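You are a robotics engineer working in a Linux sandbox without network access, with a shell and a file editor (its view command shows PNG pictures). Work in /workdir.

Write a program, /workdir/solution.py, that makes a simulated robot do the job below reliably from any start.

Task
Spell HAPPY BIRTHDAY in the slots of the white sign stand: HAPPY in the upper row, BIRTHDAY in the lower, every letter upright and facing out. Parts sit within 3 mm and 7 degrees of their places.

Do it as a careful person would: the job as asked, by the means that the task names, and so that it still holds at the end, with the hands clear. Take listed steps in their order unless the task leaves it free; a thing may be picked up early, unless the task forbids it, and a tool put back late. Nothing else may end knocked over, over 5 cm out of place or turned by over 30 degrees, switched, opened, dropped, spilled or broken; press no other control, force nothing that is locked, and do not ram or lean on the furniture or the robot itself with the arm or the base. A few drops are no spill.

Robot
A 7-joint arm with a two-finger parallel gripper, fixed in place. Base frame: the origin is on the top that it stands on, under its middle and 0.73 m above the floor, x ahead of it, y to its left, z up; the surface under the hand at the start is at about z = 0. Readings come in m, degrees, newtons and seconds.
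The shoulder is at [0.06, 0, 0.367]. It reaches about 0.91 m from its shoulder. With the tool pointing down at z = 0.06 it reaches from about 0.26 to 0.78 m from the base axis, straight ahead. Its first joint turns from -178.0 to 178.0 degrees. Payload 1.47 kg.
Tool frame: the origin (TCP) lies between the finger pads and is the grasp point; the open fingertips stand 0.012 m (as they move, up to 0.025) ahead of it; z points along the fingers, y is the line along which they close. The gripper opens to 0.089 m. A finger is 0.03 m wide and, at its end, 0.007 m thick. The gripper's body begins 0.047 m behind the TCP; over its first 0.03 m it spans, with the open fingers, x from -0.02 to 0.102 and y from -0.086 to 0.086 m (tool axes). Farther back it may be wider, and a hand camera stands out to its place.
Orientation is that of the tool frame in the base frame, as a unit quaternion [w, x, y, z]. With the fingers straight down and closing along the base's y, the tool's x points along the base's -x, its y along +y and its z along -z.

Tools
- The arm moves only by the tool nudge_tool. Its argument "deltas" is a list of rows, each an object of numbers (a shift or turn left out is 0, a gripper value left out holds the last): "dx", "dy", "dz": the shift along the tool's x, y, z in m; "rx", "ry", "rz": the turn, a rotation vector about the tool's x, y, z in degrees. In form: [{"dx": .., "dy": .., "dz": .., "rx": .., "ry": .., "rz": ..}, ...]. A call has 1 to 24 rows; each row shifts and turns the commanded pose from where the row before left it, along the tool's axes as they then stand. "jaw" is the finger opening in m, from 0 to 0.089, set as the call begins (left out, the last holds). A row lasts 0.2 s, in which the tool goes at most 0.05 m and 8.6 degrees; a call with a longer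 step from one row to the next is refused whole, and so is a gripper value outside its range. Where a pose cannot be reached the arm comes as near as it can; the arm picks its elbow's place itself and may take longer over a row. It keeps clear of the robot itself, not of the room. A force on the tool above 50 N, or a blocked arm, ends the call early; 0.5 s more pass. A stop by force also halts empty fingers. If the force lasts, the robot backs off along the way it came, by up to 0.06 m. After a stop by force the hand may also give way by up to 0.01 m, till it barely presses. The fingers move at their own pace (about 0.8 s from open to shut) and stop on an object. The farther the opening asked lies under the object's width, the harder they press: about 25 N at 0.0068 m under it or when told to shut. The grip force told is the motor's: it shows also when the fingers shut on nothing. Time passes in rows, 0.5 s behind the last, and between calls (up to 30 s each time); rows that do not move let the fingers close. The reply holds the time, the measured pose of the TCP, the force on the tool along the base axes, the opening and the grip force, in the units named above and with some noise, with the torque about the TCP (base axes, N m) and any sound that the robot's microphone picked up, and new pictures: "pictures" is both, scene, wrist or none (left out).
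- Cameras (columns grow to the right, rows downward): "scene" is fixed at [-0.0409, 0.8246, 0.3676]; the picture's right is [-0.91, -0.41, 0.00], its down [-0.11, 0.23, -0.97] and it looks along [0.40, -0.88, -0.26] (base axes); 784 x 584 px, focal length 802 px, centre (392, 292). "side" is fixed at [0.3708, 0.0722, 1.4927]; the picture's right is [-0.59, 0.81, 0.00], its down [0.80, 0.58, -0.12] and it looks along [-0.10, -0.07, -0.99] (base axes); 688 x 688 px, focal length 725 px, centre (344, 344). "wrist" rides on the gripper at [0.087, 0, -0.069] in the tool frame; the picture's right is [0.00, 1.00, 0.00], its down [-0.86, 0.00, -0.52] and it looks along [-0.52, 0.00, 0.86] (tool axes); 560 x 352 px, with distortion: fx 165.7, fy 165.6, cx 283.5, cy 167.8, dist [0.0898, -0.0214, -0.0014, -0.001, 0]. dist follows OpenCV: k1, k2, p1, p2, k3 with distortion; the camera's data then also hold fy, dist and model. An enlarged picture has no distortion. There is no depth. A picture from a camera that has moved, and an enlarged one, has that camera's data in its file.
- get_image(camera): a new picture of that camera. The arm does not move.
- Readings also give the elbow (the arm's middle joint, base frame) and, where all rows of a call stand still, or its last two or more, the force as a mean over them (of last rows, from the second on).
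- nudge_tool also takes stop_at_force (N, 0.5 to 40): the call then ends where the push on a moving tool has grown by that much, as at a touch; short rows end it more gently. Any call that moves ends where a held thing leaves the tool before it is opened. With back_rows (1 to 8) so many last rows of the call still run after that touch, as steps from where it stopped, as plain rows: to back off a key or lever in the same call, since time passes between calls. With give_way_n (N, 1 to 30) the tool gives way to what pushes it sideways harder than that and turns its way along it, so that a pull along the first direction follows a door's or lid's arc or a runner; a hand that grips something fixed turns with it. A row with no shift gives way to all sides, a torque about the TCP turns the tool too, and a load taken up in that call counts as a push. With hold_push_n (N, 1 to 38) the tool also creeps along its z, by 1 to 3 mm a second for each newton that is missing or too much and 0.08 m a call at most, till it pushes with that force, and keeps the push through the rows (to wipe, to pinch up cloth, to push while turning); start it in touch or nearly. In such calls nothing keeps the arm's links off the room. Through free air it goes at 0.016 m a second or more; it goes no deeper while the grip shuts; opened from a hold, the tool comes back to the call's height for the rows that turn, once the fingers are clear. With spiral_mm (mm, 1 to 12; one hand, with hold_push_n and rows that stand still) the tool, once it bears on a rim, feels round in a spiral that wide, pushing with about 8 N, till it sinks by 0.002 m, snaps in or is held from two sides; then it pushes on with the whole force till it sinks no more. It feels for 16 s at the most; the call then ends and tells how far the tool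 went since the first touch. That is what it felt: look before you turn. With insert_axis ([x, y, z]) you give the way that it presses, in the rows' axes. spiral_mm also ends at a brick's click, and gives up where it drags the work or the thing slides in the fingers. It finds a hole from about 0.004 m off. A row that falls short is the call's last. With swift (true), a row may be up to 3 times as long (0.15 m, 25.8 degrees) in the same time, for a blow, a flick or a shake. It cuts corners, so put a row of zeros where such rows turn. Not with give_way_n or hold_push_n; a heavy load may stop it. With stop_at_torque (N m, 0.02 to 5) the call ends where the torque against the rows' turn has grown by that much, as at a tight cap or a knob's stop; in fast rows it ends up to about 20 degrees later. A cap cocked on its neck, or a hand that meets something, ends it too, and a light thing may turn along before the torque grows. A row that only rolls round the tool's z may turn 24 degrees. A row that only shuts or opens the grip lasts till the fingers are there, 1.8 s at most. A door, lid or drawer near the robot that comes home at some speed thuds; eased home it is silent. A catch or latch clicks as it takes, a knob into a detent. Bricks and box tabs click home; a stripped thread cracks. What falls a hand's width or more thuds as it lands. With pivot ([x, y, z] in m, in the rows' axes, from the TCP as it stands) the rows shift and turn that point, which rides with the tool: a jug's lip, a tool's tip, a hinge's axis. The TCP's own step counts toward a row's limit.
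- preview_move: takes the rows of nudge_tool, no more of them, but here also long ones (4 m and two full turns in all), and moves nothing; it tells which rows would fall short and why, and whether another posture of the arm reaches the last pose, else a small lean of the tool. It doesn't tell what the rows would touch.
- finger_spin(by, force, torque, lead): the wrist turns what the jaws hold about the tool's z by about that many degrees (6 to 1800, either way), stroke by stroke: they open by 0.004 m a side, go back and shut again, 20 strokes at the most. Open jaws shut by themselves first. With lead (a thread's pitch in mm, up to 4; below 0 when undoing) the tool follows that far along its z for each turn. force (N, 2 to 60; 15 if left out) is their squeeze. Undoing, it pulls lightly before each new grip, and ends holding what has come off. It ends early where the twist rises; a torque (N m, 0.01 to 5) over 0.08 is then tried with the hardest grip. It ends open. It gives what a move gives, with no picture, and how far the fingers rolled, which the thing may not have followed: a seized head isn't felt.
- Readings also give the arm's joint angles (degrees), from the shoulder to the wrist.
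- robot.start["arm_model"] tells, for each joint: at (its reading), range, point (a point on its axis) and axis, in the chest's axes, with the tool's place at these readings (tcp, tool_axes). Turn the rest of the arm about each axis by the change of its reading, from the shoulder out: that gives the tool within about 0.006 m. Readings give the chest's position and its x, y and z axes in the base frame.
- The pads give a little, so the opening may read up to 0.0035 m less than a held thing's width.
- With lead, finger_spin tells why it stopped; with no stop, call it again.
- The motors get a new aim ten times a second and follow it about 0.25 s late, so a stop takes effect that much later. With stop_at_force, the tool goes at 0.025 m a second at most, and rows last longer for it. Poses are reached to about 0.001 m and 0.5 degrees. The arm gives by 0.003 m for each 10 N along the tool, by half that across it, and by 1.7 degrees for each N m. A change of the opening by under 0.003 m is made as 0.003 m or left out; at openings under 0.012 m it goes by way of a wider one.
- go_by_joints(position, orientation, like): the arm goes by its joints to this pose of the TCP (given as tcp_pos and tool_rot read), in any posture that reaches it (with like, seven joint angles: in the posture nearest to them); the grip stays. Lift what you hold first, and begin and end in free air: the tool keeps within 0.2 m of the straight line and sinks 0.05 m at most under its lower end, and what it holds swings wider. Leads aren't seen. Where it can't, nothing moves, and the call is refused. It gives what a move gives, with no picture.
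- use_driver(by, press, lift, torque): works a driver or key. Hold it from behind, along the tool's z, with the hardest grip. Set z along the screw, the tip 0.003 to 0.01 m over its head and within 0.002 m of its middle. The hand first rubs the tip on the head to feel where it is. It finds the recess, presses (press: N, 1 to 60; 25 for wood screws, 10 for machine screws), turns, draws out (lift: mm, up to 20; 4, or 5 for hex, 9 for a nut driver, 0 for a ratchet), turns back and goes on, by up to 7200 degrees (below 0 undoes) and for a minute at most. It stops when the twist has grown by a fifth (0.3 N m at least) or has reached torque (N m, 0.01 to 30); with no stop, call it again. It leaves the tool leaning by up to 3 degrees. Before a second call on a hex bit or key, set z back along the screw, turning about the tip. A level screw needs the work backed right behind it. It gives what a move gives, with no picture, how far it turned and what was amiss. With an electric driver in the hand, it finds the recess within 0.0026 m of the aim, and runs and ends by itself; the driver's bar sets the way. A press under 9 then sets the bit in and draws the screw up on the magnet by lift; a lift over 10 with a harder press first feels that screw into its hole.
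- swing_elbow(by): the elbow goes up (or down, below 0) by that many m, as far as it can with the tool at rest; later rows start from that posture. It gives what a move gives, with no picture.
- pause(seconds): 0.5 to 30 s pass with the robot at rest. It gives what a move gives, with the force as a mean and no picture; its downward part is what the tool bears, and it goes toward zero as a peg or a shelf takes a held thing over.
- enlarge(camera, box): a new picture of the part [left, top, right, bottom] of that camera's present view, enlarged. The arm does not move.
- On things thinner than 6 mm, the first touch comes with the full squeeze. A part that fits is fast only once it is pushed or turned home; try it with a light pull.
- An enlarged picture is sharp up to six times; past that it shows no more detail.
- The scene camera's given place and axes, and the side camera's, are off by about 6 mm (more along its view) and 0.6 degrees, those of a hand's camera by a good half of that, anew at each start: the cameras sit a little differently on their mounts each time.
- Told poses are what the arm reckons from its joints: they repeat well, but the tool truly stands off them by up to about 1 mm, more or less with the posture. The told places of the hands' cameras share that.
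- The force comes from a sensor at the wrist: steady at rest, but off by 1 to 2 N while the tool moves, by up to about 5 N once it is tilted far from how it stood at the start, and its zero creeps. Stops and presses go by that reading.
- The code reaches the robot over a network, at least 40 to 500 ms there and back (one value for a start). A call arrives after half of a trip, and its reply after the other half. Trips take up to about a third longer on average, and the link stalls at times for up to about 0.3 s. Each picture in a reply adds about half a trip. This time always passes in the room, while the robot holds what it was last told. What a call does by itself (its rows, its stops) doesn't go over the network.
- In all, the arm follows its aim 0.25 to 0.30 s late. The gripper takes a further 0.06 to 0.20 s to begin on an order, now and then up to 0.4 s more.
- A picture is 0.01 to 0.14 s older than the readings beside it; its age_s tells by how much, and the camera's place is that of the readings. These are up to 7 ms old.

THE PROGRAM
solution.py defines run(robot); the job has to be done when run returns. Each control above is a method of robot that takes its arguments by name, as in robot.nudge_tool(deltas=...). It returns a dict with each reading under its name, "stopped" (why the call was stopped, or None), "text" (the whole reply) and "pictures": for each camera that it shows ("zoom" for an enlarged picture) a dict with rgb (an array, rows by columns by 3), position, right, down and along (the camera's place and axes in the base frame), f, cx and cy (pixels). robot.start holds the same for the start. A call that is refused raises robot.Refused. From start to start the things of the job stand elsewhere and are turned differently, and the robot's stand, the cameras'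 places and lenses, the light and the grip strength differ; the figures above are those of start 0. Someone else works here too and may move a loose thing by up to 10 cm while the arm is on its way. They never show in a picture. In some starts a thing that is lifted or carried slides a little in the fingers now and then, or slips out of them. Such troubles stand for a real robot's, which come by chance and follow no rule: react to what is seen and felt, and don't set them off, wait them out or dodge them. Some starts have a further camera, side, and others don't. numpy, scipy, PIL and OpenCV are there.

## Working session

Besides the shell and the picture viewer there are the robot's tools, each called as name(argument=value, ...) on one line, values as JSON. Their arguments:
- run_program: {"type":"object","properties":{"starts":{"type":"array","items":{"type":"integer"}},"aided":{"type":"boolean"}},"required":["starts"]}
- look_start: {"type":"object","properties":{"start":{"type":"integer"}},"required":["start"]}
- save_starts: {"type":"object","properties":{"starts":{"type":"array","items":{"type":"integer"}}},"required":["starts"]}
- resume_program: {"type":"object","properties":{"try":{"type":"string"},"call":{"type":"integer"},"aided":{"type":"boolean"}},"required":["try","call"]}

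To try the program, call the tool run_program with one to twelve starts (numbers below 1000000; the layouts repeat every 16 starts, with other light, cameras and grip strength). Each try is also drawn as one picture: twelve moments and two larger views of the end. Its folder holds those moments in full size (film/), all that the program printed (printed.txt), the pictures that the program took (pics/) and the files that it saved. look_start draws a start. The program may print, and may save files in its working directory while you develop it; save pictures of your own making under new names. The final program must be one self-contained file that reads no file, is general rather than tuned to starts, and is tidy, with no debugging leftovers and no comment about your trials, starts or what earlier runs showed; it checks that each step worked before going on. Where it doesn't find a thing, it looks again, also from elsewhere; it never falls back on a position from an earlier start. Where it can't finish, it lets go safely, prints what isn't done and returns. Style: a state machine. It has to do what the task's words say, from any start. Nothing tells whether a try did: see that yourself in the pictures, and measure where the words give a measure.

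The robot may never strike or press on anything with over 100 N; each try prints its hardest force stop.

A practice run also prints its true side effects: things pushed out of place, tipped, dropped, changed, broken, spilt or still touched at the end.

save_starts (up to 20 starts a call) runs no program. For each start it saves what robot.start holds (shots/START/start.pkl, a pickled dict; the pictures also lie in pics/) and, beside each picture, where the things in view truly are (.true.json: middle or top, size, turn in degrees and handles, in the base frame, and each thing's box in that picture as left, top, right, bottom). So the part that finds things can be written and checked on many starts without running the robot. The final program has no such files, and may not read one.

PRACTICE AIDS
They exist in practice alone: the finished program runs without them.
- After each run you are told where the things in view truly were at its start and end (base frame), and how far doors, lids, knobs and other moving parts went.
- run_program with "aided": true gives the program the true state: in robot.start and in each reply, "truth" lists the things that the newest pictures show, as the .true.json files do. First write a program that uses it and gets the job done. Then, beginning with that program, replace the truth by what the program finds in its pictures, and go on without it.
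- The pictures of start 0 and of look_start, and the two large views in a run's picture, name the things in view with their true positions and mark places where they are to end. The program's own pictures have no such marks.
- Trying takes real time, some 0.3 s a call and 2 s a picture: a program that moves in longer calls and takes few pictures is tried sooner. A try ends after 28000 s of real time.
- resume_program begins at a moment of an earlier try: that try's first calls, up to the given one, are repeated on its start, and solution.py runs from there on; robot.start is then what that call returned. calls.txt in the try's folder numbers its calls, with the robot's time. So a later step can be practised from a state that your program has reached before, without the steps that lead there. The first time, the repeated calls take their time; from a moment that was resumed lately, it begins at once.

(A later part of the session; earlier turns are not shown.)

```bash
cd /workdir && ls && wc -l src/*.py && cat build.sh && ls runs | tail -20
```

```text
__pycache__
build.sh
dat.py
dev
ex.py
ex2.py
ex_common.py
fitgeo.py
geo.py
kin.py
mont.py
pics
runs
shots
solution.py
sph.py
src
start0
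summ.py
t_plan.py
t_plan2.py
v
   91 src/a_head.py
  196 src/b_kin.py
  120 src/c_view.py
  264 src/d_fit.py
   69 src/d_read.py
  113 src/d_seek.py
  161 src/e_arm.py
  209 src/f_plan.py
  449 src/g_job.py
 1672 total
#!/bin/bash
cd /workdir; cat src/*.py "$@" > solution.py; python3 -m py_compile solution.py && wc -l solution.py
013_start5
013_start6
013_start7
014_start6
015_start13
015_start8
016_start8
017_start8
018_start8
019_start10
019_start15
019_start4
019_start8
020_start12
020_start14
020_start9
021_start11
021_start12
021_start3
021_start8
```

```bash
cd /workdir && cat src/a_head.py src/b_kin.py src/c_view.py
```

```text
"""Spell HAPPY BIRTHDAY in the sign stand with the letter tiles from the two boards.

All lengths are in metres and all angles in degrees. A pose is a 4 x 4 matrix in the base frame.
The frames of tile, board and stand have z up, x along the reading direction and the front at -y.
"""
import collections
import enum
import functools
import itertools

import cv2
import numpy as np
from scipy.ndimage import gaussian_filter1d
from scipy.optimize import linear_sum_assignment
from scipy.spatial.transform import Rotation

# ---------------------------------------------------------------- poses


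def pose(position=(0, 0, 0), turn=(0, 0, 0)):
    """The pose at `position`, turned by the rotation vector `turn`."""
    result = np.eye(4)
    result[:3, :3] = Rotation.from_rotvec(turn, degrees=True).as_matrix()
    result[:3, 3] = position
    return result


def shift(x=0.0, y=0.0, z=0.0):
    return pose((x, y, z))


def turn(x=0.0, y=0.0, z=0.0):
    return pose(turn=(x, y, z))


def inv(frame):
    return np.linalg.inv(frame)


def apply(frame, points):
    return np.asarray(points, float) @ frame[:3, :3].T + frame[:3, 3]


def rotation_of(frame):
    return Rotation.from_matrix(frame[:3, :3]).as_rotvec(degrees=True)


def heading(frame):
    return np.degrees(np.arctan2(frame[1, 0], frame[0, 0]))


def lean(frame):
    """How far the frame's z is from pointing up."""
    return np.degrees(np.arccos(np.clip(frame[2, 2], -1, 1)))


def apart(one, other):
    """Distance and angle between two poses."""
    step = inv(one) @ other
    return np.linalg.norm(step[:3, 3]), np.linalg.norm(rotation_of(step))


def near(one, other, distance, angle):
    return all(np.less(apart(one, other), (distance, angle)))


def at_height(frame, z):
    return shift(z=z - frame[2, 3]) @ frame


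def unit(vectors):
    return vectors / np.maximum(np.linalg.norm(vectors, axis=-1, keepdims=True), 1e-12)


def overlay(points, onto):
    """The level shift and turn that lays points best on others."""
    one, other = (each[:, 0] + 1j * each[:, 1] for each in (points, onto))
    angle = np.angle(np.vdot(one - one.mean(), other - other.mean()), deg=True)
    return shift(*onto.mean(0)) @ turn(z=angle) @ shift(*-points.mean(0))


def corners(half):
    return np.array(list(itertools.product((-1, 1), repeat=3))) * half


def first(entry):
    return entry[0]


DOWN = turn(x=180)


# ---------------------------------------------------------------- arm kinematics

SHOULDER = np.array([0.06, 0.0, 0.367])
UPPER_ARM = np.array([0.0525, 0.0, 0.293])
FOREARM = np.array([-0.0775, 0.0, 0.3426])
HAND = np.array([-0.076, 0.0, 0.247])
TOOL_AT_ZERO = np.diag([-1.0, -1.0, 1.0])
LIMITS = np.array([[-175, 175], [-116, 118], [-175, 175], [28, 181], [-175, 175], [-95, 178], [-175, 175.0]])
LIMIT_COMFORT = np.array([15, 15, 15, 8, 12, 15, 15.0])

# Balls (link, centre, radius) that roughly fill the robot. Link 0 is the fixed part, link 7 the tool.
INNER_BALLS = [(0, (0, 0, -0.24), 0.055), (0, (0, 0, -0.17), 0.048), (0, (0, 0, -0.1), 0.048),
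               (1, (0, 0, 0), 0.052), (2, (0, 0.06, 0), 0.052), (2, (0, 0.095, 0), 0.05),
               (2, (0, 0.075, 0.07), 0.05), (2, (0, 0.02, 0.13), 0.048)]
OUTER_BALLS = [(5, (0, -0.04, -0.11), 0.03), (5, (0, -0.075, -0.05), 0.028), (5, (0, -0.06, 0), 0.04),
               (6, (0, 0, 0), 0.04), (6, (-0.076, 0, 0), 0.045), (6, (-0.076, 0, 0.07), 0.042),
               (7, (0, 0, -0.09), 0.045), (7, (0.085, 0, -0.07), 0.025)]
ELBOW_BALLS = [(2, (0, 0.075, 0.07), 0.05), (2, (0, 0, 0.19), 0.05), (3, (0, 0, 0), 0.06),
               (4, (0, -0.08, 0), 0.05), (4, (-0.06, -0.05, 0.07), 0.05)]
MAST, MAST_RADIUS = np.array([-0.095, 0.165]), 0.03
HAND_EXTREMES = np.array([(0, 0, 0.055), (0.1, 0, -0.05), (0, 0.06, 0), (0, -0.06, 0)])
CLEAR_Z = 0.128
TURNING_ARM = (-13.0, 0.0, 136.0)
VIA_SPREAD = np.array([15, 20, 15, 20, 20, 20, 10.0])


def about(axis, degrees):
    """A stack of rotation matrices about the y (1) or z (2) axis."""
    cos, sin = np.cos(np.radians(degrees)), np.sin(np.radians(degrees))
    i, j = (axis + 1) % 3, (axis + 2) % 3
    result = np.zeros(cos.shape + (3, 3))
    result[..., axis, axis] = 1
    result[..., i, i], result[..., j, j], result[..., i, j], result[..., j, i] = cos, cos, -sin, sin
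    return result


def links(joints):
    """Origins and axes of the links 0 to 7 for a stack of postures."""
    origins = [np.tile(SHOULDER, (len(joints), 1))]
    axes = [np.tile(np.eye(3), (len(joints), 1, 1))]
    for i in range(7):
        axes.append(axes[-1] @ about(1 if i % 2 else 2, joints[:, i]))
        offset = {2: UPPER_ARM, 4: FOREARM, 6: HAND}.get(i, np.zeros(3))
        origins.append(origins[-1] + axes[-1 if i == 2 else -2] @ offset)
    axes[7] = axes[7] @ TOOL_AT_ZERO
    return origins, axes


def postures(tool, spacing=3.0):
    """The postures that put the tool at a pose, one for each branch and sampled angle of the last joint."""
    plain = np.degrees(np.arctan2(tool[1, 3], tool[0, 3] - SHOULDER[0])) - heading(tool)
    q7 = plain + np.arange(0, 360, spacing)
    hand = tool[:3, :3] @ TOOL_AT_ZERO @ about(2, -q7)
    wrist = tool[:3, 3] - SHOULDER - hand @ HAND
    upper, fore = np.linalg.norm(UPPER_ARM), np.linalg.norm(FOREARM)
    straight = np.arctan2(UPPER_ARM[0], UPPER_ARM[2]) - np.arctan2(FOREARM[0], FOREARM[2])
    found = []
    with np.errstate(invalid="ignore"):
        q4 = np.degrees(straight + np.arccos(((wrist ** 2).sum(1) - upper ** 2 - fore ** 2) / (2 * upper * fore)))
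        in_forearm = about(1, -q4) @ UPPER_ARM + FOREARM
        in_hand = np.einsum("nji,nj->ni", hand, wrist)
        roll = np.degrees(np.arcsin(-in_hand[:, 1] / in_forearm[:, 0]))
        for q5, sign in itertools.product((roll, 180 - roll), (1, -1)):
            q6 = np.degrees(np.arctan2(in_forearm[:, 0] * np.cos(np.radians(q5)), in_forearm[:, 2])
                            - np.arctan2(in_hand[:, 0], in_hand[:, 2]))
            arm = hand @ about(1, -q6) @ about(2, -q5) @ about(1, -q4)
            q1 = np.degrees(np.arctan2(sign * arm[:, 1, 2], sign * arm[:, 0, 2]))
            q2 = np.degrees(sign * np.arccos(np.clip(arm[:, 2, 2], -1, 1)))
            q3 = np.degrees(np.arctan2(sign * arm[:, 2, 1], -sign * arm[:, 2, 0]))
            found.append(np.stack([q1, q2, q3, q4, q5, q6, q7], 1))
    found = np.concatenate(found)
    middle = LIMITS.mean(1)
    found = (found[np.isfinite(found).all(1)] - middle + 180) % 360 - 180 + middle
    return found[((found > LIMITS[:, 0] + 2) & (found < LIMITS[:, 1] - 2)).all(1)]


def body_gap(origins, axes):
    """The narrowest gap between the hand and the robot's own body, or between the elbow and the mast."""
    def placed(balls):
        return (np.stack([origins[k] + axes[k] @ np.array(centre, float) for k, centre, _ in balls], 1),
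                np.array([radius for _, _, radius in balls]))

    (inner, inner_r), (outer, outer_r), (elbow, elbow_r) = map(placed, (INNER_BALLS, OUTER_BALLS, ELBOW_BALLS))
    gap = (np.linalg.norm(inner[:, :, None] - outer[:, None], axis=-1) - inner_r[:, None] - outer_r).min((1, 2))
    return np.minimum(gap, (np.linalg.norm(elbow[..., :2] - MAST, axis=-1) - elbow_r - MAST_RADIUS).min(1))


def strain(joints):
    """How awkward postures are: near a joint's end or the robot's body, with the wrist low or the elbow swung out."""
    origins, axes = links(joints)
    margin = np.minimum(joints - LIMITS[:, 0], LIMITS[:, 1] - joints)
    swing = np.degrees(np.arcsin(np.minimum(np.abs(axes[4][:, 2, 1]), 1)))
    return (150 * (np.maximum(1 - margin / LIMIT_COMFORT, 0) ** 2).sum(1) + 1000 * (margin < 1).any(1)
            + 150 * np.maximum(1 - body_gap(origins, axes) / 0.06, 0) ** 2 + 1000 * (origins[3][:, 2] < 0.3)
            + 4000 * np.maximum(0.165 - origins[6][:, 2], 0) + 1000 * (origins[6][:, 2] < 0.115)
            + swing + 0.25 * np.abs(joints[:, 4]) + 0.15 * np.abs(joints[:, 2]))


def follow(joints, target):
    """Predict a straight move from each posture: the end postures and the worst strain on the way."""
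    origins, axes = links(joints)
    start, start_axes = origins[7], axes[7]
    swing = Rotation.from_matrix(target[:3, :3] @ start_axes[0].T).as_rotvec()
    length = max(np.linalg.norm(target[:3, 3] - start[0]), 0.3 * np.linalg.norm(swing), 1e-3)
    steps = int(np.ceil(length / 0.005))
    worst = np.zeros(len(joints))
    for share in np.arange(1, steps + 1) / steps:
        aim = start + (target[:3, 3] - start) * share
        aim_axes = Rotation.from_rotvec(swing * share).as_matrix() @ start_axes
        before = joints
        for _ in range(3):
            origins, axes = links(joints)
            spins = np.stack([axes[i + 1][:, :, 1 if i % 2 else 2] for i in range(7)], 1)
            arms = origins[7][:, None] - np.stack(origins[1:], 1)
            jacobian = np.concatenate([np.cross(spins, arms), spins], 2)
            error = np.concatenate([aim - origins[7], 0.5 * np.cross(axes[7], aim_axes, axis=1).sum(2)], 1)
            square = jacobian.transpose(0, 2, 1) @ jacobian + 1e-6 * np.eye(6)
            joints = joints + np.degrees(jacobian @ np.linalg.solve(square, error[..., None]))[..., 0]
        degrees_per_mm = np.abs(joints - before).max(1) * steps / length / 1000
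        short = np.linalg.norm(error[:, :3], axis=1) > 0.002
        worst = np.maximum(worst, strain(joints) + 25 * degrees_per_mm + 1000 * short)
    return joints, worst


def plan(path):
    """Postures for a path's first pose from which straight moves reach the others: (costs, postures), best first."""
    if any(len(postures(tool, 6.0)) == 0 for tool in path[1:]):
        return np.zeros(0), np.zeros((0, 7))
    starts = postures(path[0])
    if len(starts) == 0:
        return np.zeros(0), starts
    cost = strain(starts)
    keep = np.argsort(cost)[:120]
    starts, cost, joints = starts[keep], cost[keep], starts[keep]
    for tool in path[1:]:
        joints, worst = follow(joints, tool)
        cost = np.maximum(cost, worst)
    order = [i for i in np.argsort(cost) if cost[i] < 1000]
    return cost[order], starts[order]


def path_cost(path):
    costs, _ = plan(path)
    return costs[0] if len(costs) else np.inf


def tool_at(joints):
    origins, axes = links(joints[None])
    result = shift(*origins[7][0])
    result[:3, :3] = axes[7][0]
    return result


def room(joints):
    """For each posture: the height of the lowest point of the hand and a held tile, and the gap to the body."""
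    origins, axes = links(joints)
    return (origins[7][:, None, 2] + axes[7][:, 2] @ HAND_EXTREMES.T).min(1), body_gap(origins, axes)


def route(start, end):
    """Postures through which a move by the joints stays high and clear of the body, or None."""
    heights, gaps = room(np.array([start, end]))
    floor, least_gap = min(CLEAR_Z, heights.min() - 0.003), min(0.03, gaps.min() - 0.003)

    def free(ways):
        height, gap = room(ways.reshape(-1, 7))
        return ((height > floor) & (gap > least_gap)).reshape(ways.shape[:-1]).all(0)

    if free(np.linspace(start, end, 30)):
        return [end]
    dice = np.random.default_rng(0)
    stops = start + dice.uniform(0, 1, (400, 1)) * (end - start) + dice.normal(0, 1, (400, 7)) * VIA_SPREAD
    stops = np.clip(stops, LIMITS[:, 0] + 8, LIMITS[:, 1] - 8)
    stops = stops[free(np.linspace(start, stops, 20)) & free(np.linspace(stops, end, 20))]
    if len(stops) == 0:
        return None
    detour = np.linalg.norm(stops - start, axis=1) + np.linalg.norm(stops - end, axis=1)
    return [stops[np.argmin(detour + 0.1 * strain(stops))], end]


def turning_stops(start, end):
    """Postures in which the wrist is straightened and turned over, high above the table."""
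    sweep = end[4] - start[4]
    if abs(sweep) < 70:
        return []
    places = links(np.array([start, end]))[0][7] - SHOULDER
    arm = [np.degrees(np.arctan2(places[:, 1], places[:, 0])).mean(), *TURNING_ARM]
    roll = np.clip(end[6], max(-165, -165 - sweep), min(165, 165 - sweep))
    return [np.array([*arm, start[4], 0, roll + sweep]), np.array([*arm, end[4], 0, roll])]


def bow(start, end):
    """How far the tool leaves the straight line in a move by the joints."""
    one, middle, other = links(np.linspace(start, end, 3))[0][7]
    return np.linalg.norm(middle - (one + other) / 2)


# ---------------------------------------------------------------- pictures

TIP_OPEN, TIP_SHUT, JAW_MAX = 0.012, 0.025, 0.089
# A finger's thickness between two distances from its tip.
FINGER = [(0.008, 0, 0.02), (0.012, 0.02, 0.038), (0.028, 0.038, 0.05), (0.046, 0.05, 0.09)]
WORK_AREA = np.array([[0.05, -0.88], [0.9, 0.88]])
CELL = 0.0025
ROBOT_BOXES = [(shift(0, 0.0375, 0.075), np.array([0.14, 0.175, 0.019])),
               (shift(0, 0.0375, 0.03), np.array([0.115, 0.15, 0.03])),
               (shift(0, 0, 0.25), np.array([0.07, 0.07, 0.25]))]


def camera_pose(picture):
    result = shift(*picture["position"])
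    result[:3, :3] = Rotation.from_matrix(np.array([picture[k] for k in ("right", "down", "along")]).T).as_matrix()
    return result


def tip_reach(jaw):
    """How far the fingertips stand ahead of the TCP."""
    return TIP_SHUT - (TIP_SHUT - TIP_OPEN) * (jaw / JAW_MAX) ** 2.5


def gripper_boxes(jaw):
    """Boxes (pose in the tool frame, half size) that fill the gripper's body, fingers and finger links."""
    tip, boxes = tip_reach(jaw), [(shift(z=-0.1), np.array([0.036, 0.055, 0.054]))]
    for side, (thick, front, back) in itertools.product((1, -1), FINGER):
        middle = shift(y=side * (jaw + thick) / 2, z=tip - (front + back) / 2)
        boxes.append((middle, np.array([0.015, thick / 2, (back - front) / 2])))
    return boxes


def grown(boxes, by):
    return [(frame, half + by) for frame, half in boxes]


def placed(frame, boxes):
    return [(frame @ middle, half) for middle, half in boxes]


def hidden(eye, points, boxes):
    """Which points are hidden from the eye by any of the boxes."""
    result = np.zeros(len(points), bool)
    for frame, half in boxes:
        back = inv(frame)
        origin = apply(back, eye)
        ray = apply(back, points) - origin
        ray[np.abs(ray) < 1e-9] = 1e-9
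        one, other = (-half - origin) / ray, (half - origin) / ray
        enter, leave = np.minimum(one, other).max(1), np.maximum(one, other).min(1)
        result |= (enter < leave) & (enter < 1) & (leave > 0)
    return result


def lookup(image, pixels):
    """Interpolate an image at an array of pixel positions."""
    flat = (pixels.reshape(-1, 2) - 0.5).astype(np.float32)
    grid = np.pad(flat, ((0, -len(flat) % 256 + 256), (0, 0))).reshape(-1, 256, 2)
    values = cv2.remap(image, grid, None, cv2.INTER_LINEAR, borderMode=cv2.BORDER_REPLICATE)
    return values.reshape(-1, *image.shape[2:])[:len(flat)].reshape(*pixels.shape[:-1], *image.shape[2:])


class View:
    """An undistorted picture of the wrist camera, with the hand's pose when it was taken."""

    def __init__(self, picture, tool, mount, jaw):
        self.image = cv2.GaussianBlur(picture["rgb"].astype(np.float32), (0, 0), 0.7)
        self.size = np.array(self.image.shape[1::-1])
        self.focal, self.centre = picture["f"], np.array([picture["cx"], picture["cy"]])
        self.tool, self.mount, self.jaw = tool, mount, jaw

    @property
    def camera(self):
        return self.tool @ self.mount

    @property
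    def eye(self):
        return self.camera[:3, 3]

    def project(self, points):
        local = apply(inv(self.camera), points)
        return self.centre + self.focal * local[..., :2] / np.maximum(local[..., 2:], 1e-4)

    def shows(self, points, boxes=(), border=3):
        """Which points lie in the picture, behind neither the gripper nor any of the boxes."""
        pixels = self.project(points)
        inside = ((pixels > border) & (pixels < self.size - border)).all(-1)
        gripper = placed(self.tool, grown(gripper_boxes(self.jaw), 0.002))
        inside[inside] = ~hidden(self.eye, points[inside], [*gripper, *boxes])
        return inside

    def colours(self, points):
        return lookup(self.image, self.project(points))


def table_grid(z):
    xs, ys = (np.arange(low, high, CELL) for low, high in WORK_AREA.T)
    return np.stack(np.broadcast_arrays(xs[:, None], ys, z), -1)


def top_views(views, z):
    """Each view laid on the plane at height z, with the table's colour as (1, 1, 1), and how sharp it is there."""
    grid = table_grid(z)
    pictures, weights = [], []
    for view in views:
        weight = view.shows(grid, ROBOT_BOXES) * (view.focal * (view.eye[2] - z)
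                                                  / ((grid - view.eye) ** 2).sum(-1)) ** 3
        picture = view.colours(grid)
        sample = picture[::4, ::4][weight[::4, ::4] > 0.15 * weight.max()]
        warm = sample[sample[:, 0] > 1.25 * sample[:, 2]]
        pictures.append(picture / np.median(warm if len(warm) > 50 else sample, axis=0))
        weights.append(weight)
    return np.array(pictures), np.array(weights)


def mosaic(views, z):
    pictures, weights = top_views(views, z)
    return (((pictures * weights[..., None]).sum(0) + 1) / (weights.sum(0)[..., None] + 1)).astype(np.float32)
```

```bash
cd /workdir && cat src/d_fit.py src/d_read.py
```

```text
# ---------------------------------------------------------------- the things

TILE = np.array([0.014, 0.006, 0.026])
TILE_ROUNDING = 0.0012
ROWS = (("BIRTHDAY", -0.031, 0.024), ("HAPPY", 0.030, 0.066))
SLOT, SLOT_PITCH, SLOT_DEPTH = np.array([0.0155, 0.0075]), 0.035, 0.012
SLOTS = [(letter, shift((i - (len(word) - 1) / 2) * SLOT_PITCH, y, z))
         for word, y, z in ROWS for i, letter in enumerate(word)]
SEATS = [slot @ shift(z=TILE[2] - SLOT_DEPTH) for _, slot in SLOTS]
STAND_BOXES = [(shift(0, -0.026, 0.012), np.array([0.15, 0.028, 0.012])),
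               (shift(0, 0.028, 0.033), np.array([0.15, 0.026, 0.033]))]
RACK_TOP, RACKED_Z = 0.019, 0.035
RACKS = [(shift(0, y, RACK_TOP - 0.005), np.array([0.12, 0.016, 0.005])) for y in (-0.055, 0.055)]
BOARD_BOXES = [(shift(0, -0.0265, 0.0045), np.array([0.134, 0.1385, 0.0045])), *RACKS]
POCKETS = [shift(x, y, RACKED_Z) for y in (-0.055, 0.055) for x in (-0.093, -0.031, 0.031, 0.093)]


def bounds(boxes, margin=0.0):
    return np.concatenate([apply(frame, corners(half + margin)) for frame, half in boxes])


# ---------------------------------------------------------------- finding the stand and the boards from afar


def match(layers, count, turns):
    """The best places for a pattern. A layer is a top view and its patches (middle, half size, weight)."""
    reach = np.arange(-72, 73) * CELL
    grid = np.stack(np.broadcast_arrays(reach[:, None], reach, 0), -1)
    best = best_yaw = np.full(layers[0][0].shape, -np.inf)
    for yaw in turns:
        local, score = apply(turn(z=-yaw), grid)[..., :2], 0
        for picture, patches in layers:
            kernel = np.zeros(grid.shape[:2], np.float32)
            for middle, half, weight in patches:
                inside = np.clip((half - np.abs(local - middle[:2])) / CELL + 0.5, 0, 1).prod(-1)
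                kernel += weight * inside / inside.sum()
            score = score + cv2.filter2D(picture, -1, kernel, borderType=cv2.BORDER_REPLICATE)
        best, best_yaw = np.maximum(best, score), np.where(score > best, yaw, best_yaw)
    found, places = [], table_grid(0)
    for _ in range(count):
        cell = np.unravel_index(np.argmax(best), best.shape)
        found.append((best[cell], pose(places[cell], (0, 0, best_yaw[cell]))))
        best = np.where(np.linalg.norm(places - places[cell], axis=-1) < 0.16, -np.inf, best)
    return found


def stand_candidates(views):
    """Places that show two white steps with rows of slots in them: (score, frame), best first."""
    layers = []
    for (word, y, z), (step, half) in zip(ROWS, STAND_BOXES):
        picture = mosaic(views, z)
        white = np.clip(picture[..., 2] / picture[..., 0] - 1, 0, 0.6) * np.clip(2 * picture[..., 2] - 1, 0, 1)
        span = len(word) * SLOT_PITCH / 2
        layers.append((white, [(step[:3, 3], half[:2] - 0.002, 1.6), (np.array([0, y]), (span, 0.006), -0.8),
                               (step[:3, 3], half[:2] + 0.02, -0.5)]))
    return match(layers, 3, range(0, 360, 3))


def board_candidates(views):
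    """Places that show two light racks on a dark board: (score, frame), best first."""
    dark = np.clip((0.9 - mosaic(views, RACK_TOP)[..., 0]) / 0.25, 0, 1)
    patches = [(rack[:3, 3], half[:2] - 0.002, -0.5) for rack, half in RACKS]
    patches += [(np.array([0, y]), (0.13, 0.01), 0.22) for y in (-0.14, -0.088, -0.022, 0.022, 0.088)]
    patches += [(np.array([0, 0.135]), (0.13, 0.01), -0.1)]
    patches += [(np.array([x, 0]), (0.008, 0.1), -0.15) for x in (-0.152, 0.152)]
    return match([(dark, patches)], 4, range(0, 360, 2))


# ---------------------------------------------------------------- fitting models to edges

PROFILE_STEP = 0.5


def likeness(colours, colour):
    """From 0 to 1: how well colours could be the given one under other light."""
    colours, colour = colours + 12, colour + 12
    angle = np.degrees(np.arccos(np.clip(unit(colours) @ unit(colour), -1, 1)))
    brightness = np.log(np.linalg.norm(colours, axis=-1) / np.linalg.norm(colour))
    return np.exp(-0.5 * (angle / 7) ** 2 - 0.5 * (brightness / 0.6) ** 2)


def ahead(profiles, pixels):
    """The profiles read that many pixels farther inward."""
    count = profiles.shape[1]
    return profiles[:, np.clip(np.arange(count) + round(pixels / PROFILE_STEP), 0, count - 1)]


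def rectangle(frame, half, spacing, bright):
    """Edge samples (point, direction, way to the brighter side) of a rectangle that is bright (1) or dark (-1)."""
    samples = []
    for axis, side in itertools.product((0, 1), (1, -1)):
        along, out = np.eye(3)[axis], side * np.eye(3)[1 - axis]
        for step in np.linspace(-1, 1, int(2 * half[axis] / spacing) + 2) * (half[axis] - 0.003):
            samples.append([apply(frame, along * step + out * half[1 - axis]), along, -bright * out])
    return samples


class StandModel:
    """The rims of the slots and the borders of the two steps."""

    samples = np.array([sample for _, slot in SLOTS for sample in rectangle(slot, SLOT, 0.007, -1)]
                       + [sample for step, half in STAND_BOXES
                          for sample in rectangle(step @ shift(z=half[2]), half, 0.014, 1)
                          if sample[0][2] > 0.05 or sample[0][1] < 0.0])

    def __init__(self, seats=()):
        self.boxes = grown(STAND_BOXES, -0.0005) + [(seat, TILE + 0.0005) for seat in seats]

    def edges(self, eye):
        return self.samples

    @staticmethod
    def strength(profiles):
        blue = profiles[..., 2]
        white = np.clip(4 * ahead(blue / (profiles.max(-1) + 1), 2.5) - 2.4, 0, 1)
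        return np.maximum(ahead(blue, 1) - ahead(blue, -1), 0) * white / 25


class BlockModel:
    """The outline and the creases of a block with rounded edges whose faces show the given colours."""

    boxes = []

    def __init__(self, palette, half=TILE, rounding=TILE_ROUNDING):
        self.palette, self.half, self.rounding = palette, half, rounding

    def edges(self, eye):
        core, samples = self.half - self.rounding, []
        for axis, one, other in itertools.product(range(3), (1, -1), (1, -1)):
            along, front, side = np.roll(np.eye(3), -axis, 0) * [[1], [one], [other]]
            middle = (front + side) * core
            least, most = sorted(((eye - middle) @ front, (eye - middle) @ side))
            if least < self.rounding < most:
                out, count = unit(np.cross(along, eye - middle)), 7 + int(core[axis] / 0.005)
                out *= np.sign(out @ middle)
            elif least > 0.3 * most > 0:
                out, count = unit(front + side), 4
            else:
                continue
            for step in np.linspace(-1, 1, count) * (core[axis] - 0.001):
                samples.append([middle + along * step + out * self.rounding, along, -out])
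        return np.array(samples)

    def strength(self, profiles):
        like = np.max([likeness(profiles, colour) for colour in self.palette], axis=0)
        inside, outside = ahead(like, 3), ahead(like, -3)
        contrast = np.linalg.norm(ahead(profiles, 1) - ahead(profiles, -1), axis=-1)
        return contrast * np.minimum(2 * inside, 1) * np.clip(0.7 + 2 * (inside - outside), 0.1, 1) / 20


def edge_profiles(views, model, frame, mount_change, steps, boxes):
    """For each visible edge sample: the edge strength along its normal, and how the parameters move it there."""
    moves = [pose(step[:3], step[3:6]) for step in np.diag(steps)[:, :6]]
    mount_moves = [pose(step[:3], step[3:]) for step in np.diag(steps)[:, 6:]]
    found = []
    for view in views:
        def pixels(points, move=np.eye(4), mount_move=np.eye(4)):
            camera = view.camera @ mount_change @ mount_move
            return view.project(apply(view.camera @ inv(camera) @ frame @ move, points))

        samples = model.edges(apply(inv(frame), view.eye))
        seen = view.shows(apply(frame, samples[:, 0]), [*placed(frame, model.boxes), *boxes], border=8)
        points, along, inward = samples[seen].transpose(1, 0, 2)
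        here = pixels(points)
        normal = unit(pixels(points + 1e-4 * along) - here)[:, ::-1] * [1, -1]
        normal *= np.sign(((pixels(points + 1e-4 * inward) - here) * normal).sum(1, keepdims=True))
        slope = np.stack([((pixels(points, *pair) - here) * normal).sum(1) for pair in zip(moves, mount_moves)], 1)
        found.append((view, here, normal, slope))
    return found


def search_step(strength, offsets, slope, state, share, dice):
    """The parameter step that lays the most samples on edges, found by ever narrower random draws."""
    mean, scatter = np.zeros(len(state)), np.eye(len(state)) * share
    blur = max(np.median(np.linalg.norm(slope, axis=1)) * share / 2, 1.0)
    for _ in range(7):
        width = int(blur / PROFILE_STEP) * 2 + 1
        soft = cv2.dilate(np.tanh(strength).astype(np.float32), np.ones((1, width), np.uint8))
        soft = gaussian_filter1d(soft, width / 4, axis=1)
        steps = mean + dice.normal(0, 1, (1200, len(state))) @ scatter
        index = np.clip(np.rint((steps @ slope.T - offsets[0]) / PROFILE_STEP).astype(int), 0, len(offsets) - 1)
        score = soft[np.arange(len(slope)), index].mean(1) - 0.004 * ((state + steps) ** 2).sum(1)
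        elite = steps[np.argsort(-score)[:60]]
        mean = elite.mean(0)
        scatter = 1.3 * np.linalg.cholesky(np.cov(elite.T) + 1e-8 * np.eye(len(state))).T
        blur = max(blur * 0.6, 0.5)
    return mean


def polish_step(strength, offsets, slope, state):
    """The parameter step that lays the samples on their nearest edges, and the share that then lie on one."""
    rows = np.arange(len(slope))
    peak = np.clip((strength * np.exp(-0.5 * (offsets / 2.5) ** 2)).argmax(1), 2, len(offsets) - 3)
    for _ in range(2):
        peak = np.clip(peak + np.sign(strength[rows, peak + 1] - strength[rows, peak - 1]).astype(int), 2,
                       len(offsets) - 3)
    around = peak[:, None] + np.arange(-2, 3)
    top = strength[rows[:, None], around]
    mass = top - top.min(1, keepdims=True) + 1e-9
    error, trust = (mass * offsets[around]).sum(1) / mass.sum(1), np.minimum(top.max(1), 1)
    step = np.zeros(len(state))
    for _ in range(8):
        weight = 3 * trust / (1 + ((error - slope @ step) / 0.8) ** 2)
        step = np.linalg.solve(slope.T @ (slope * weight[:, None]) + np.eye(len(state)),
                               slope.T @ (weight * error) - state)
    return step, np.mean((np.abs(error - slope @ step) < 1.5) & (trust > 0.3))


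def fit(views, model, frame, spread, boxes=(), mount_spread=(0,) * 6):
    """Move a frame until its model's edges lie on those in the views.

    `spread` and `mount_spread` tell how far off the frame and the camera's mount may be, as shifts and turns.
    Returns the frame, the share of the visible samples that lie on an edge, and the change of the mount.
    """
    spread, state, dice = np.array([*spread, *mount_spread], float), np.zeros(12), np.random.default_rng(0)
    support = 0.0

    def frames():
        change = state * spread
        return frame @ pose(change[:3], change[3:6]), pose(change[6:9], change[9:])

    for share in (1.0, 0.3, 0, 0, 0):
        found = edge_profiles(views, model, *frames(), 0.01 * spread, boxes)
        slope = 100 * np.concatenate([entry[3] for entry in found])
        if len(slope) < 12:
            return frame, 0.0, np.eye(4)
        reach = np.clip(np.ceil(3 * share * np.linalg.norm(slope, axis=1).max()), 8, 150)
        offsets = np.arange(-reach, reach + 0.1, PROFILE_STEP)
        strength = model.strength(np.concatenate([
            lookup(view.image, here[:, None] + normal[:, None] * offsets[:, None]) for view, here, normal, _ in found]))
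        if share:
            state = state + search_step(strength, offsets, slope, state, share, dice)
        else:
            step, support = polish_step(strength, offsets, slope, state)
            state = state + step
    return frames()[0], support, frames()[1]


def face_points(half, spacing):
    """Points on the six faces of a block, and the faces' normals there."""
    points, normals = [], []
    for axis, side in itertools.product(range(3), (1, -1)):
        counts = [1 if i == axis else int(round(2 * half[i] / spacing)) for i in range(3)]
        face = (np.indices(counts).reshape(3, -1).T + 0.5) / counts * 2 - 1
        face[:, axis] = side
        points.append(face * half)
        normals.append(np.tile(side * np.eye(3)[axis], (len(face), 1)))
    return np.concatenate(points), np.concatenate(normals)


def palette_at(views, frame, boxes=()):
    """The main colour of each face that a tile at this pose would show, the largest in the picture first."""
    points, normals = face_points(TILE, 0.002)
    faces = []
    for view, normal in itertools.product(views, np.r_[np.eye(3), -np.eye(3)]):
        facing = unit(apply(inv(frame), view.eye)) @ normal
        shown = apply(frame, points[normals @ normal > 0.5])
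        colours = view.colours(shown[view.shows(shown, boxes)]) if facing > 0.3 else []
        if len(colours) >= 20:
            like = max((likeness(colours, choice) for choice in colours[::len(colours) // 12]), key=np.sum)
            faces.append((facing * like.sum(), np.median(colours[like > 0.5], axis=0)))
    return [colour for _, colour in sorted(faces, key=lambda face: -face[0])]


# ---------------------------------------------------------------- reading letters

# The strokes of the capitals, as runs of points "xy" on a grid from 0 to 8, y down.
STROKES = {
    "A": "08 20 60 88, 16 76", "B": "64 82 81 60 00 08 68 87 85 64 04", "C": "82 81 60 20 01 07 28 68 87 86",
    "D": "00 08 68 87 81 60 00", "E": "70 10 18 78, 14 74", "F": "70 10 18, 14 74",
    "G": "82 81 60 20 01 07 28 88 84 64", "H": "00 08, 80 88, 04 84", "I": "40 48", "J": "80 87 58 38 07",
    "K": "00 08, 80 34 88", "L": "10 18 78", "M": "08 00 46 80 88", "N": "08 00 88 80",
    "O": "20 01 07 28 68 87 81 60 20", "P": "08 00 60 81 83 64 04", "Q": "89 58 87 81 50 30 01 07 38 58",
    "R": "08 00 60 81 83 64 04, 64 85 88", "S": "81 50 30 01 02 86 87 58 38 07", "T": "00 80, 40 48",
    "U": "00 07 38 58 87 80", "V": "00 48 80", "W": "00 28 41 68 80", "X": "00 88, 80 08",
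    "Y": "00 45 80, 45 48", "Z": "00 80 08 88"}
# Where a tile bears its letter: a frame with x to the right, y down and z into the face, and the letter's height.
PRINTS = [(shift(0, -TILE[1], 0.0055) @ turn(x=-90), 0.030), (shift(z=TILE[2]) @ turn(x=180), 0.0095)]
# The turns that leave a tile's shape as it was.
SYMMETRIES = [np.eye(4), turn(z=180), turn(x=180), turn(y=180)]
GLYPH_HEIGHT = 40


def details(ink):
    """A picture of ink without its finest grain and its broad shading."""
    return cv2.GaussianBlur(ink, (0, 0), 0.5) - 0.85 * cv2.GaussianBlur(ink, (0, 0), 2.5)


def glyph(strokes, size):
    """A bold, narrow capital with a small margin."""
    fine = np.zeros((184, 112), np.float32)
    for run in strokes.split(","):
        points = (np.array([[int(digit) for digit in point] for point in run.split()]) - 4) * size + [56, 92]
        cv2.polylines(fine, [np.rint(points).astype(np.int32)], False, 1, 23)
    fine = cv2.dilate(fine, np.ones((7, 9), np.uint8))
    return details(cv2.GaussianBlur(cv2.resize(fine, None, fx=0.25, fy=0.25, interpolation=cv2.INTER_AREA),
                                    (0, 0), 0.7))


GLYPHS = {letter: [glyph(strokes, size) for size in ([(9, 13)] if letter in "MW" else [(5.4, 16.3), (6.1, 16.3)])]
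          for letter, strokes in STROKES.items()}


def read_print(views, frame, height, boxes):
    """For each letter, how strongly the sharpest view speaks for (above 0) or against it being at this place."""
    down, across = np.meshgrid(np.arange(-25.5, 26), np.arange(-16.5, 17), indexing="ij")
    points = apply(frame, np.stack([across, down, 0 * down], -1) * height / GLYPH_HEIGHT)
    best, sharpness = None, 0
    for view in views:
        eye = apply(inv(frame), view.eye)
        facing = -unit(eye)[2]
        pixels = view.focal * height * facing / np.linalg.norm(eye)
        if facing > 0.3 and pixels > sharpness and view.shows(points[5:-5:3, 5:-5:3], boxes).mean() > 0.9:
            best, sharpness = view, pixels
    if best is None:
        return np.zeros(len(GLYPHS))
    patch = best.colours(points)
    ground = np.median(np.concatenate([patch[6:-6, :4], patch[6:-6, -4:]], 1), axis=(0, 1))
    ink = np.linalg.norm(patch - ground, axis=-1).astype(np.float32)
    inked = min(ink[6:-6, 6:-6].std() / (6 + 0.06 * np.linalg.norm(ground)), 1)
    ink = details(ink)
    alike = np.array([max(cv2.matchTemplate(ink, shape, cv2.TM_CCOEFF_NORMED).max() for shape in shapes)
                      for shapes in GLYPHS.values()])
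    return (alike * inked - 0.5) * min(sharpness / 40, 1)


def read_tile(views, frame, boxes, turns=SYMMETRIES):
    """For each letter: how well it suits the tile at this pose, and the pose with the front and top that it implies."""
    scores = np.array([sum(read_print(views, frame @ flip @ place, height, boxes) for place, height in PRINTS)
                       for flip in turns])
    return {letter: (column.max(), frame @ turns[column.argmax()]) for letter, column in zip(GLYPHS, scores.T)}
```

```bash
cd /workdir && cat src/d_seek.py src/e_arm.py
```

```text
# ---------------------------------------------------------------- finding a tile that has fallen or been moved

RESTING = [turn(x=90), turn(y=90), np.eye(4)]
# A tile's edges: the direction of each and the normals of the two faces that meet there.
EDGES = np.array([np.roll(np.eye(3), -axis, 0) * [[1], [one], [other]]
                  for axis, one, other in itertools.product(range(3), (1, -1), (1, -1))])


def relief(boxes):
    """For each cell of the table: the height of what stands on it."""
    heights = np.zeros(table_grid(0).shape[:2], np.float32)
    for frame, half in sorted(boxes, key=lambda box: bounds([box])[:, 2].max()):
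        points = bounds([(frame, half)])
        cv2.fillConvexPoly(heights, cv2.convexHull(np.rint(cells(points)).astype(np.int32)), points[:, 2].max())
    return heights


def cells(points):
    return (points[..., 1::-1] - WORK_AREA[0, ::-1]) / CELL


def clutter_map(views, boxes):
    """From 0 to 1 for each cell: how near it is to something darker than the table that is none of the boxes."""
    dark = (mosaic(views, 0.06).min(-1) < 0.83) & (relief(grown(boxes, 0.025)) == 0)
    dark = cv2.dilate(cv2.erode(dark.astype(np.float32), np.ones((9, 9))), np.ones((25, 25)))
    return cv2.GaussianBlur(dark, (0, 0), 0.015 / CELL)


def akin(colours, colour):
    """From 0 to 1: how well colours could be the given one, in any light and with any white balance."""
    angle = np.degrees(np.arccos(np.clip(unit(colours + 8) @ unit(colour + 8), -1, 1)))
    return 1 / (1 + (angle / 11) ** 4)


def novelty(view, before):
    """From 0 to 1 for each pixel: how much it differs from all pixels near it in an earlier view from the same pose."""
    now, then, window = np.log(view.image + 15), np.log(before.image + 15), np.ones((5, 5))
    now = now - np.median(now - then, axis=(0, 1))
    excess = now - np.clip(now, cv2.erode(then, window), cv2.dilate(then, window))
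    return np.clip(np.linalg.norm(excess, axis=-1) / 0.15 - 0.2, 0.02, 1)


def cover(view, boxes):
    """1 for the pixels in which one of the boxes lies, else 0."""
    mask = np.zeros(view.image.shape[:2], np.float32)
    for box in boxes:
        points = bounds([box])
        if view.shows(points, border=-30).any():
            cv2.fillConvexPoly(mask, cv2.convexHull(np.rint(view.project(points)).astype(np.int32)), 1)
    return mask


def tile_candidates(views, signs, heights, last_seen, count):
    """The places at which the views' signs of a tile agree best: (score, frame), best first."""
    grid = table_grid(heights + 0.012)
    seen = [view.shows(grid, ROBOT_BOXES) * (view.eye[2] / np.linalg.norm(grid - view.eye, axis=-1)) ** 2
            for view in views]
    score = sum(weight * lookup(picture, view.project(grid)) for view, picture, weight in zip(views, signs, seen))
    score = cv2.GaussianBlur(score / (sum(seen) + 0.2), (0, 0), 0.008 / CELL)
    score /= 1 + (np.linalg.norm(grid[..., :2] - last_seen[:2, 3], axis=-1) / 0.22) ** 3
    found = []
    for _ in range(count):
        cell = np.unravel_index(np.argmax(score), score.shape)
        found.append((score[cell], shift(*grid[cell]) @ shift(z=-0.012)))
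        score[np.linalg.norm(grid[..., :2] - grid[cell][:2], axis=-1) < 0.04] = 0
    return found


def outline_score(views, places, axes, colour, reach):
    """For each pose: how much of a tile's outline there has its colour within `reach` inside and another outside."""
    along, front, side = EDGES.transpose(1, 0, 2)
    points = ((front + side) + along * np.array([-0.6, 0, 0.6])[:, None, None]) * TILE
    total = 0
    for view in views:
        sight = np.einsum("nji,nj->ni", axes, view.eye - places)[:, None] - points[1]
        which, edge = np.nonzero((sight * front).sum(-1) * (sight * side).sum(-1) < 0)
        out = unit(np.cross(along[edge], sight[which, edge]))
        out *= reach * np.sign((out * points[1, edge]).sum(-1, keepdims=True))
        inner, outer = (view.colours(places[which] + (axes[which] @ (points[:, edge] + sign * out).transpose(1, 2, 0)
                                                      ).transpose(2, 0, 1)) for sign in (-1, 1))
        contrast = np.tanh(np.linalg.norm(np.log((inner + 15) / (outer + 15)), axis=-1) / 0.25)
        inside, outside = akin(inner, colour), akin(outer, colour)
        score = (contrast * inside * (1 - 0.4 * outside)).mean(0)
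        weight = np.sqrt(along[edge] @ TILE)
        total = total + np.bincount(which, score * weight) / np.bincount(which, weight)
    return total / len(views)


def likely_poses(views, spot, colour, heights):
    """Poses near a spot at which the views seem to show a tile, the likeliest first."""
    if len(views) < 2:
        return []
    dice, count, chains = np.random.default_rng(0), 40000, 40
    turns = (Rotation.from_rotvec(dice.normal(0, 1, (count, 3)) * dice.choice((0, 0.35), (count, 1)))
             * Rotation.from_euler("z", dice.uniform(0, np.pi, (count, 1)))
             * Rotation.from_matrix(np.array(RESTING)[dice.choice(3, count, p=(0.5, 0.25, 0.25)), :3, :3]))
    axes, places = turns.as_matrix(), spot[:3, 3] + dice.normal(0, 1, (count, 3)) * dice.choice((0.01, 0.025), (count, 1))
    points = places[:, None] + (corners(TILE - 0.002) * [[[1, 1, share]] for share in (0.33, 1)]
                                ).reshape(-1, 3) @ axes.transpose(0, 2, 1)
    places[:, 2] += (lookup(heights, cells(points) + 0.5) - points[..., 2]).max(1) + 0.002
    score = outline_score(views, places, axes, colour, 0.004)
    best = np.argsort(-score)[:chains]
    for reach in (0.004, 0.003, 0.003, 0.002, 0.002, 0.0015, 0.001, 0.001):
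        steps = dice.normal(0, 1, (chains, 60, 6)) * dice.uniform(0, reach, (chains, 60, 1))
        steps[:, 0] = 0
        places = (places[best, None] + steps[..., :3]).reshape(-1, 3)
        axes = Rotation.from_rotvec(45 * steps[..., 3:].reshape(-1, 3)).as_matrix() @ axes[best].repeat(60, 0)
        score = outline_score(views, places, axes, colour, reach)
        best = score.reshape(chains, 60).argmax(1) + 60 * np.arange(chains)
    return [pose(places[i], Rotation.from_matrix(axes[i]).as_rotvec(degrees=True))
            for i in best[np.argsort(-score[best])]]


# ---------------------------------------------------------------- moving

TRAVEL_Z = 0.19
SQUEEZE = 0.008


class Setback(Exception):
    """A step did not work out."""


class Dropped(Setback):
    """The tile has left the fingers."""


class Arm:
    """Keeps track of the arm's state and turns poses into calls."""

    def __init__(self, robot):
        self.robot = robot
        self.shut_to = None
        self.way_out = []
        self.note(robot.start)
        self.aim = self.tool
        self.lens = robot.start["pictures"]["wrist"]
        self.mount = inv(self.tool) @ camera_pose(self.lens)

    def note(self, reply):
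        self.tool = shift(*reply["tcp_pos"])
        self.tool[:3, :3] = Rotation.from_quat(np.roll(reply["tool_rot"], -1)).as_matrix()
        self.joints = np.array(reply["joint angles"], float)
        self.jaw, self.stopped = reply["grip_width"], reply.get("stopped")
        if self.holding and self.jaw < self.shut_to + 0.002:
            self.shut_to, self.aim = None, self.tool
            raise Dropped("the tile has slipped out of the fingers")

    @property
    def holding(self):
        return self.shut_to is not None

    def arrived(self, target):
        """Whether the last move ended at its target; if not, the next one starts from where the tool is."""
        reached = not self.stopped and near(self.tool, target, 0.002, 1.5)
        self.aim = target if reached else self.tool
        return reached

    def rows(self, targets, step):
        rows, now = [], self.aim
        for target in targets:
            distance, angle = apart(now, target)
            count = int(np.ceil(max(distance / step, angle / min(8.0, 400 * step), 1)))
            travel, spin = (target[:3, 3] - now[:3, 3]) / count, rotation_of(inv(now) @ target) / count
            for _ in range(count):
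                along = now[:3, :3].T @ travel
                rows.append(dict(zip(("dx", "dy", "dz", "rx", "ry", "rz"), map(float, [*along, *spin]))))
                now = now @ pose(along, spin)
        return rows

    def line(self, *targets, step=0.02, **options):
        """Move straight through the poses; tell whether the last one was reached."""
        rows = self.rows(targets, step)
        for done in range(0, len(rows), 24):
            self.note(self.robot.nudge_tool(deltas=rows[done:done + 24], **options))
            if self.stopped:
                break
        return self.arrived(targets[-1])

    def open(self, jaw):
        self.shut_to = None
        self.line(self.aim, jaw=float(jaw))

    def grab(self, width):
        """Shut the fingers; tell whether they hold something of about this width."""
        self.line(self.aim, jaw=float(width - SQUEEZE))
        if -0.0055 < self.jaw - width < 0.002:
            self.shut_to = width - SQUEEZE
        return self.holding

    def jump(self, target, like, splits=4):
        """Go by the joints to a pose; a way that is refused or swings wide is taken in halves."""
        if splits == 0 or bow(self.joints, like) < 0.14:
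            quaternion = np.roll(Rotation.from_matrix(target[:3, :3]).as_quat(), 1)
            try:
                self.note(self.robot.go_by_joints(position=target[:3, 3].tolist(), orientation=quaternion.tolist(),
                                                  like=like.tolist()))
                return self.arrived(target)
            except self.robot.Refused:
                if splits == 0:
                    return False
        middle = (self.joints + like) / 2
        return self.jump(tool_at(middle), middle, splits - 1) and self.jump(target, like, splits - 1)

    def travel(self, target, like):
        """Go by the joints to a pose, in the given posture; tell whether it was reached."""
        stops = [self.joints, *turning_stops(self.joints, like), like]
        legs = [route(start, end) for start, end in zip(stops, stops[1:])]
        if any(leg is None for leg in legs):
            return False
        way = [joints for leg in legs for joints in leg]
        return all(self.jump(tool_at(joints), joints) for joints in way[:-1]) and self.jump(target, like)

    def visit(self, paths, like=None):
        """Travel to the first pose of whichever path suits the arm best, and return that path or None."""
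        options = []
        for rank, path in enumerate(paths):
            costs, starts = plan(path)
            costs = costs + 4 * rank + 0.06 * np.abs(starts - (self.joints if like is None else like)).max(1)
            options += [(costs[i], starts[i], path) for i in np.argsort(costs)[:12:4]]
            if any(option[0] < 45 + 4 * rank for option in options):
                break
        for _, joints, path in sorted(options, key=first)[:6]:
            if self.travel(path[0], joints):
                return path
        return None

    def approach(self, tool, rise, **options):
        """Go to the hover that lies by `rise` above a pose, and keep the way back in mind."""
        path = self.visit(approaches(tool, rise))
        if path is None:
            raise Setback("the arm cannot get there")
        self.way_out = path[1::-1]
        if not self.line(path[1], step=0.015, **options):
            raise Setback("the way down is blocked")

    def descend(self, tool, rise):
        """Go down gently from the hover to a pose; a touch just short of it will do."""
        self.way_out[0] = shift(*rise) @ tool
        if not self.line(self.way_out[0], tool, step=0.01, stop_at_force=6):
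            if not near(self.tool, tool, 0.003, 3):
                raise Setback("the fingers cannot get down to the tile")
            self.line(shift(z=0.001) @ self.aim)

    def withdraw(self):
        """Go back up by the way that the hand came down; tell whether it is up."""
        way = [tool for tool in self.way_out if tool[2, 3] > self.tool[2, 3] + 0.001]
        if way and not self.line(*way):
            self.line(at_height(self.aim, way[-1][2, 3]))
        self.way_out = []
        return self.tool[2, 3] > CLEAR_Z

    def let_go(self):
        """Lower a held tile until it touches something, and release it; return the tool's pose there."""
        self.way_out = [at_height(self.aim, max(self.aim[2, 3], TRAVEL_Z))]
        self.line(at_height(self.aim, 0.02), step=0.005, stop_at_force=3)
        self.open(min(self.jaw + JAW_PLAY, JAW_MAX))
        return self.tool

    def look(self, points=None):
        """A view from the wrist camera, enlarged to hold the given points."""
        size = np.array(self.lens["rgb"].shape[1::-1])
        box = np.array([[0, 0], size], float)
        if points is not None:
            local = apply(inv(self.tool @ self.mount), points)
            flat = local[:, :2] / np.maximum(local[:, 2:], 0.01)
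            square = np.minimum((flat ** 2).sum(1, keepdims=True), 3)
            k1, k2 = self.lens["dist"][:2]
            pixels = flat * (1 + k1 * square + k2 * square ** 2) * self.lens["f"] + [self.lens["cx"], self.lens["cy"]]
            box = np.array([np.clip(pixels.min(0), 0, size - 40), np.clip(pixels.max(0), 40, size)])
        picture = self.robot.enlarge(camera="wrist", box=box.ravel().tolist())["pictures"]["zoom"]
        return View(picture, self.tool, self.mount, self.jaw)
```

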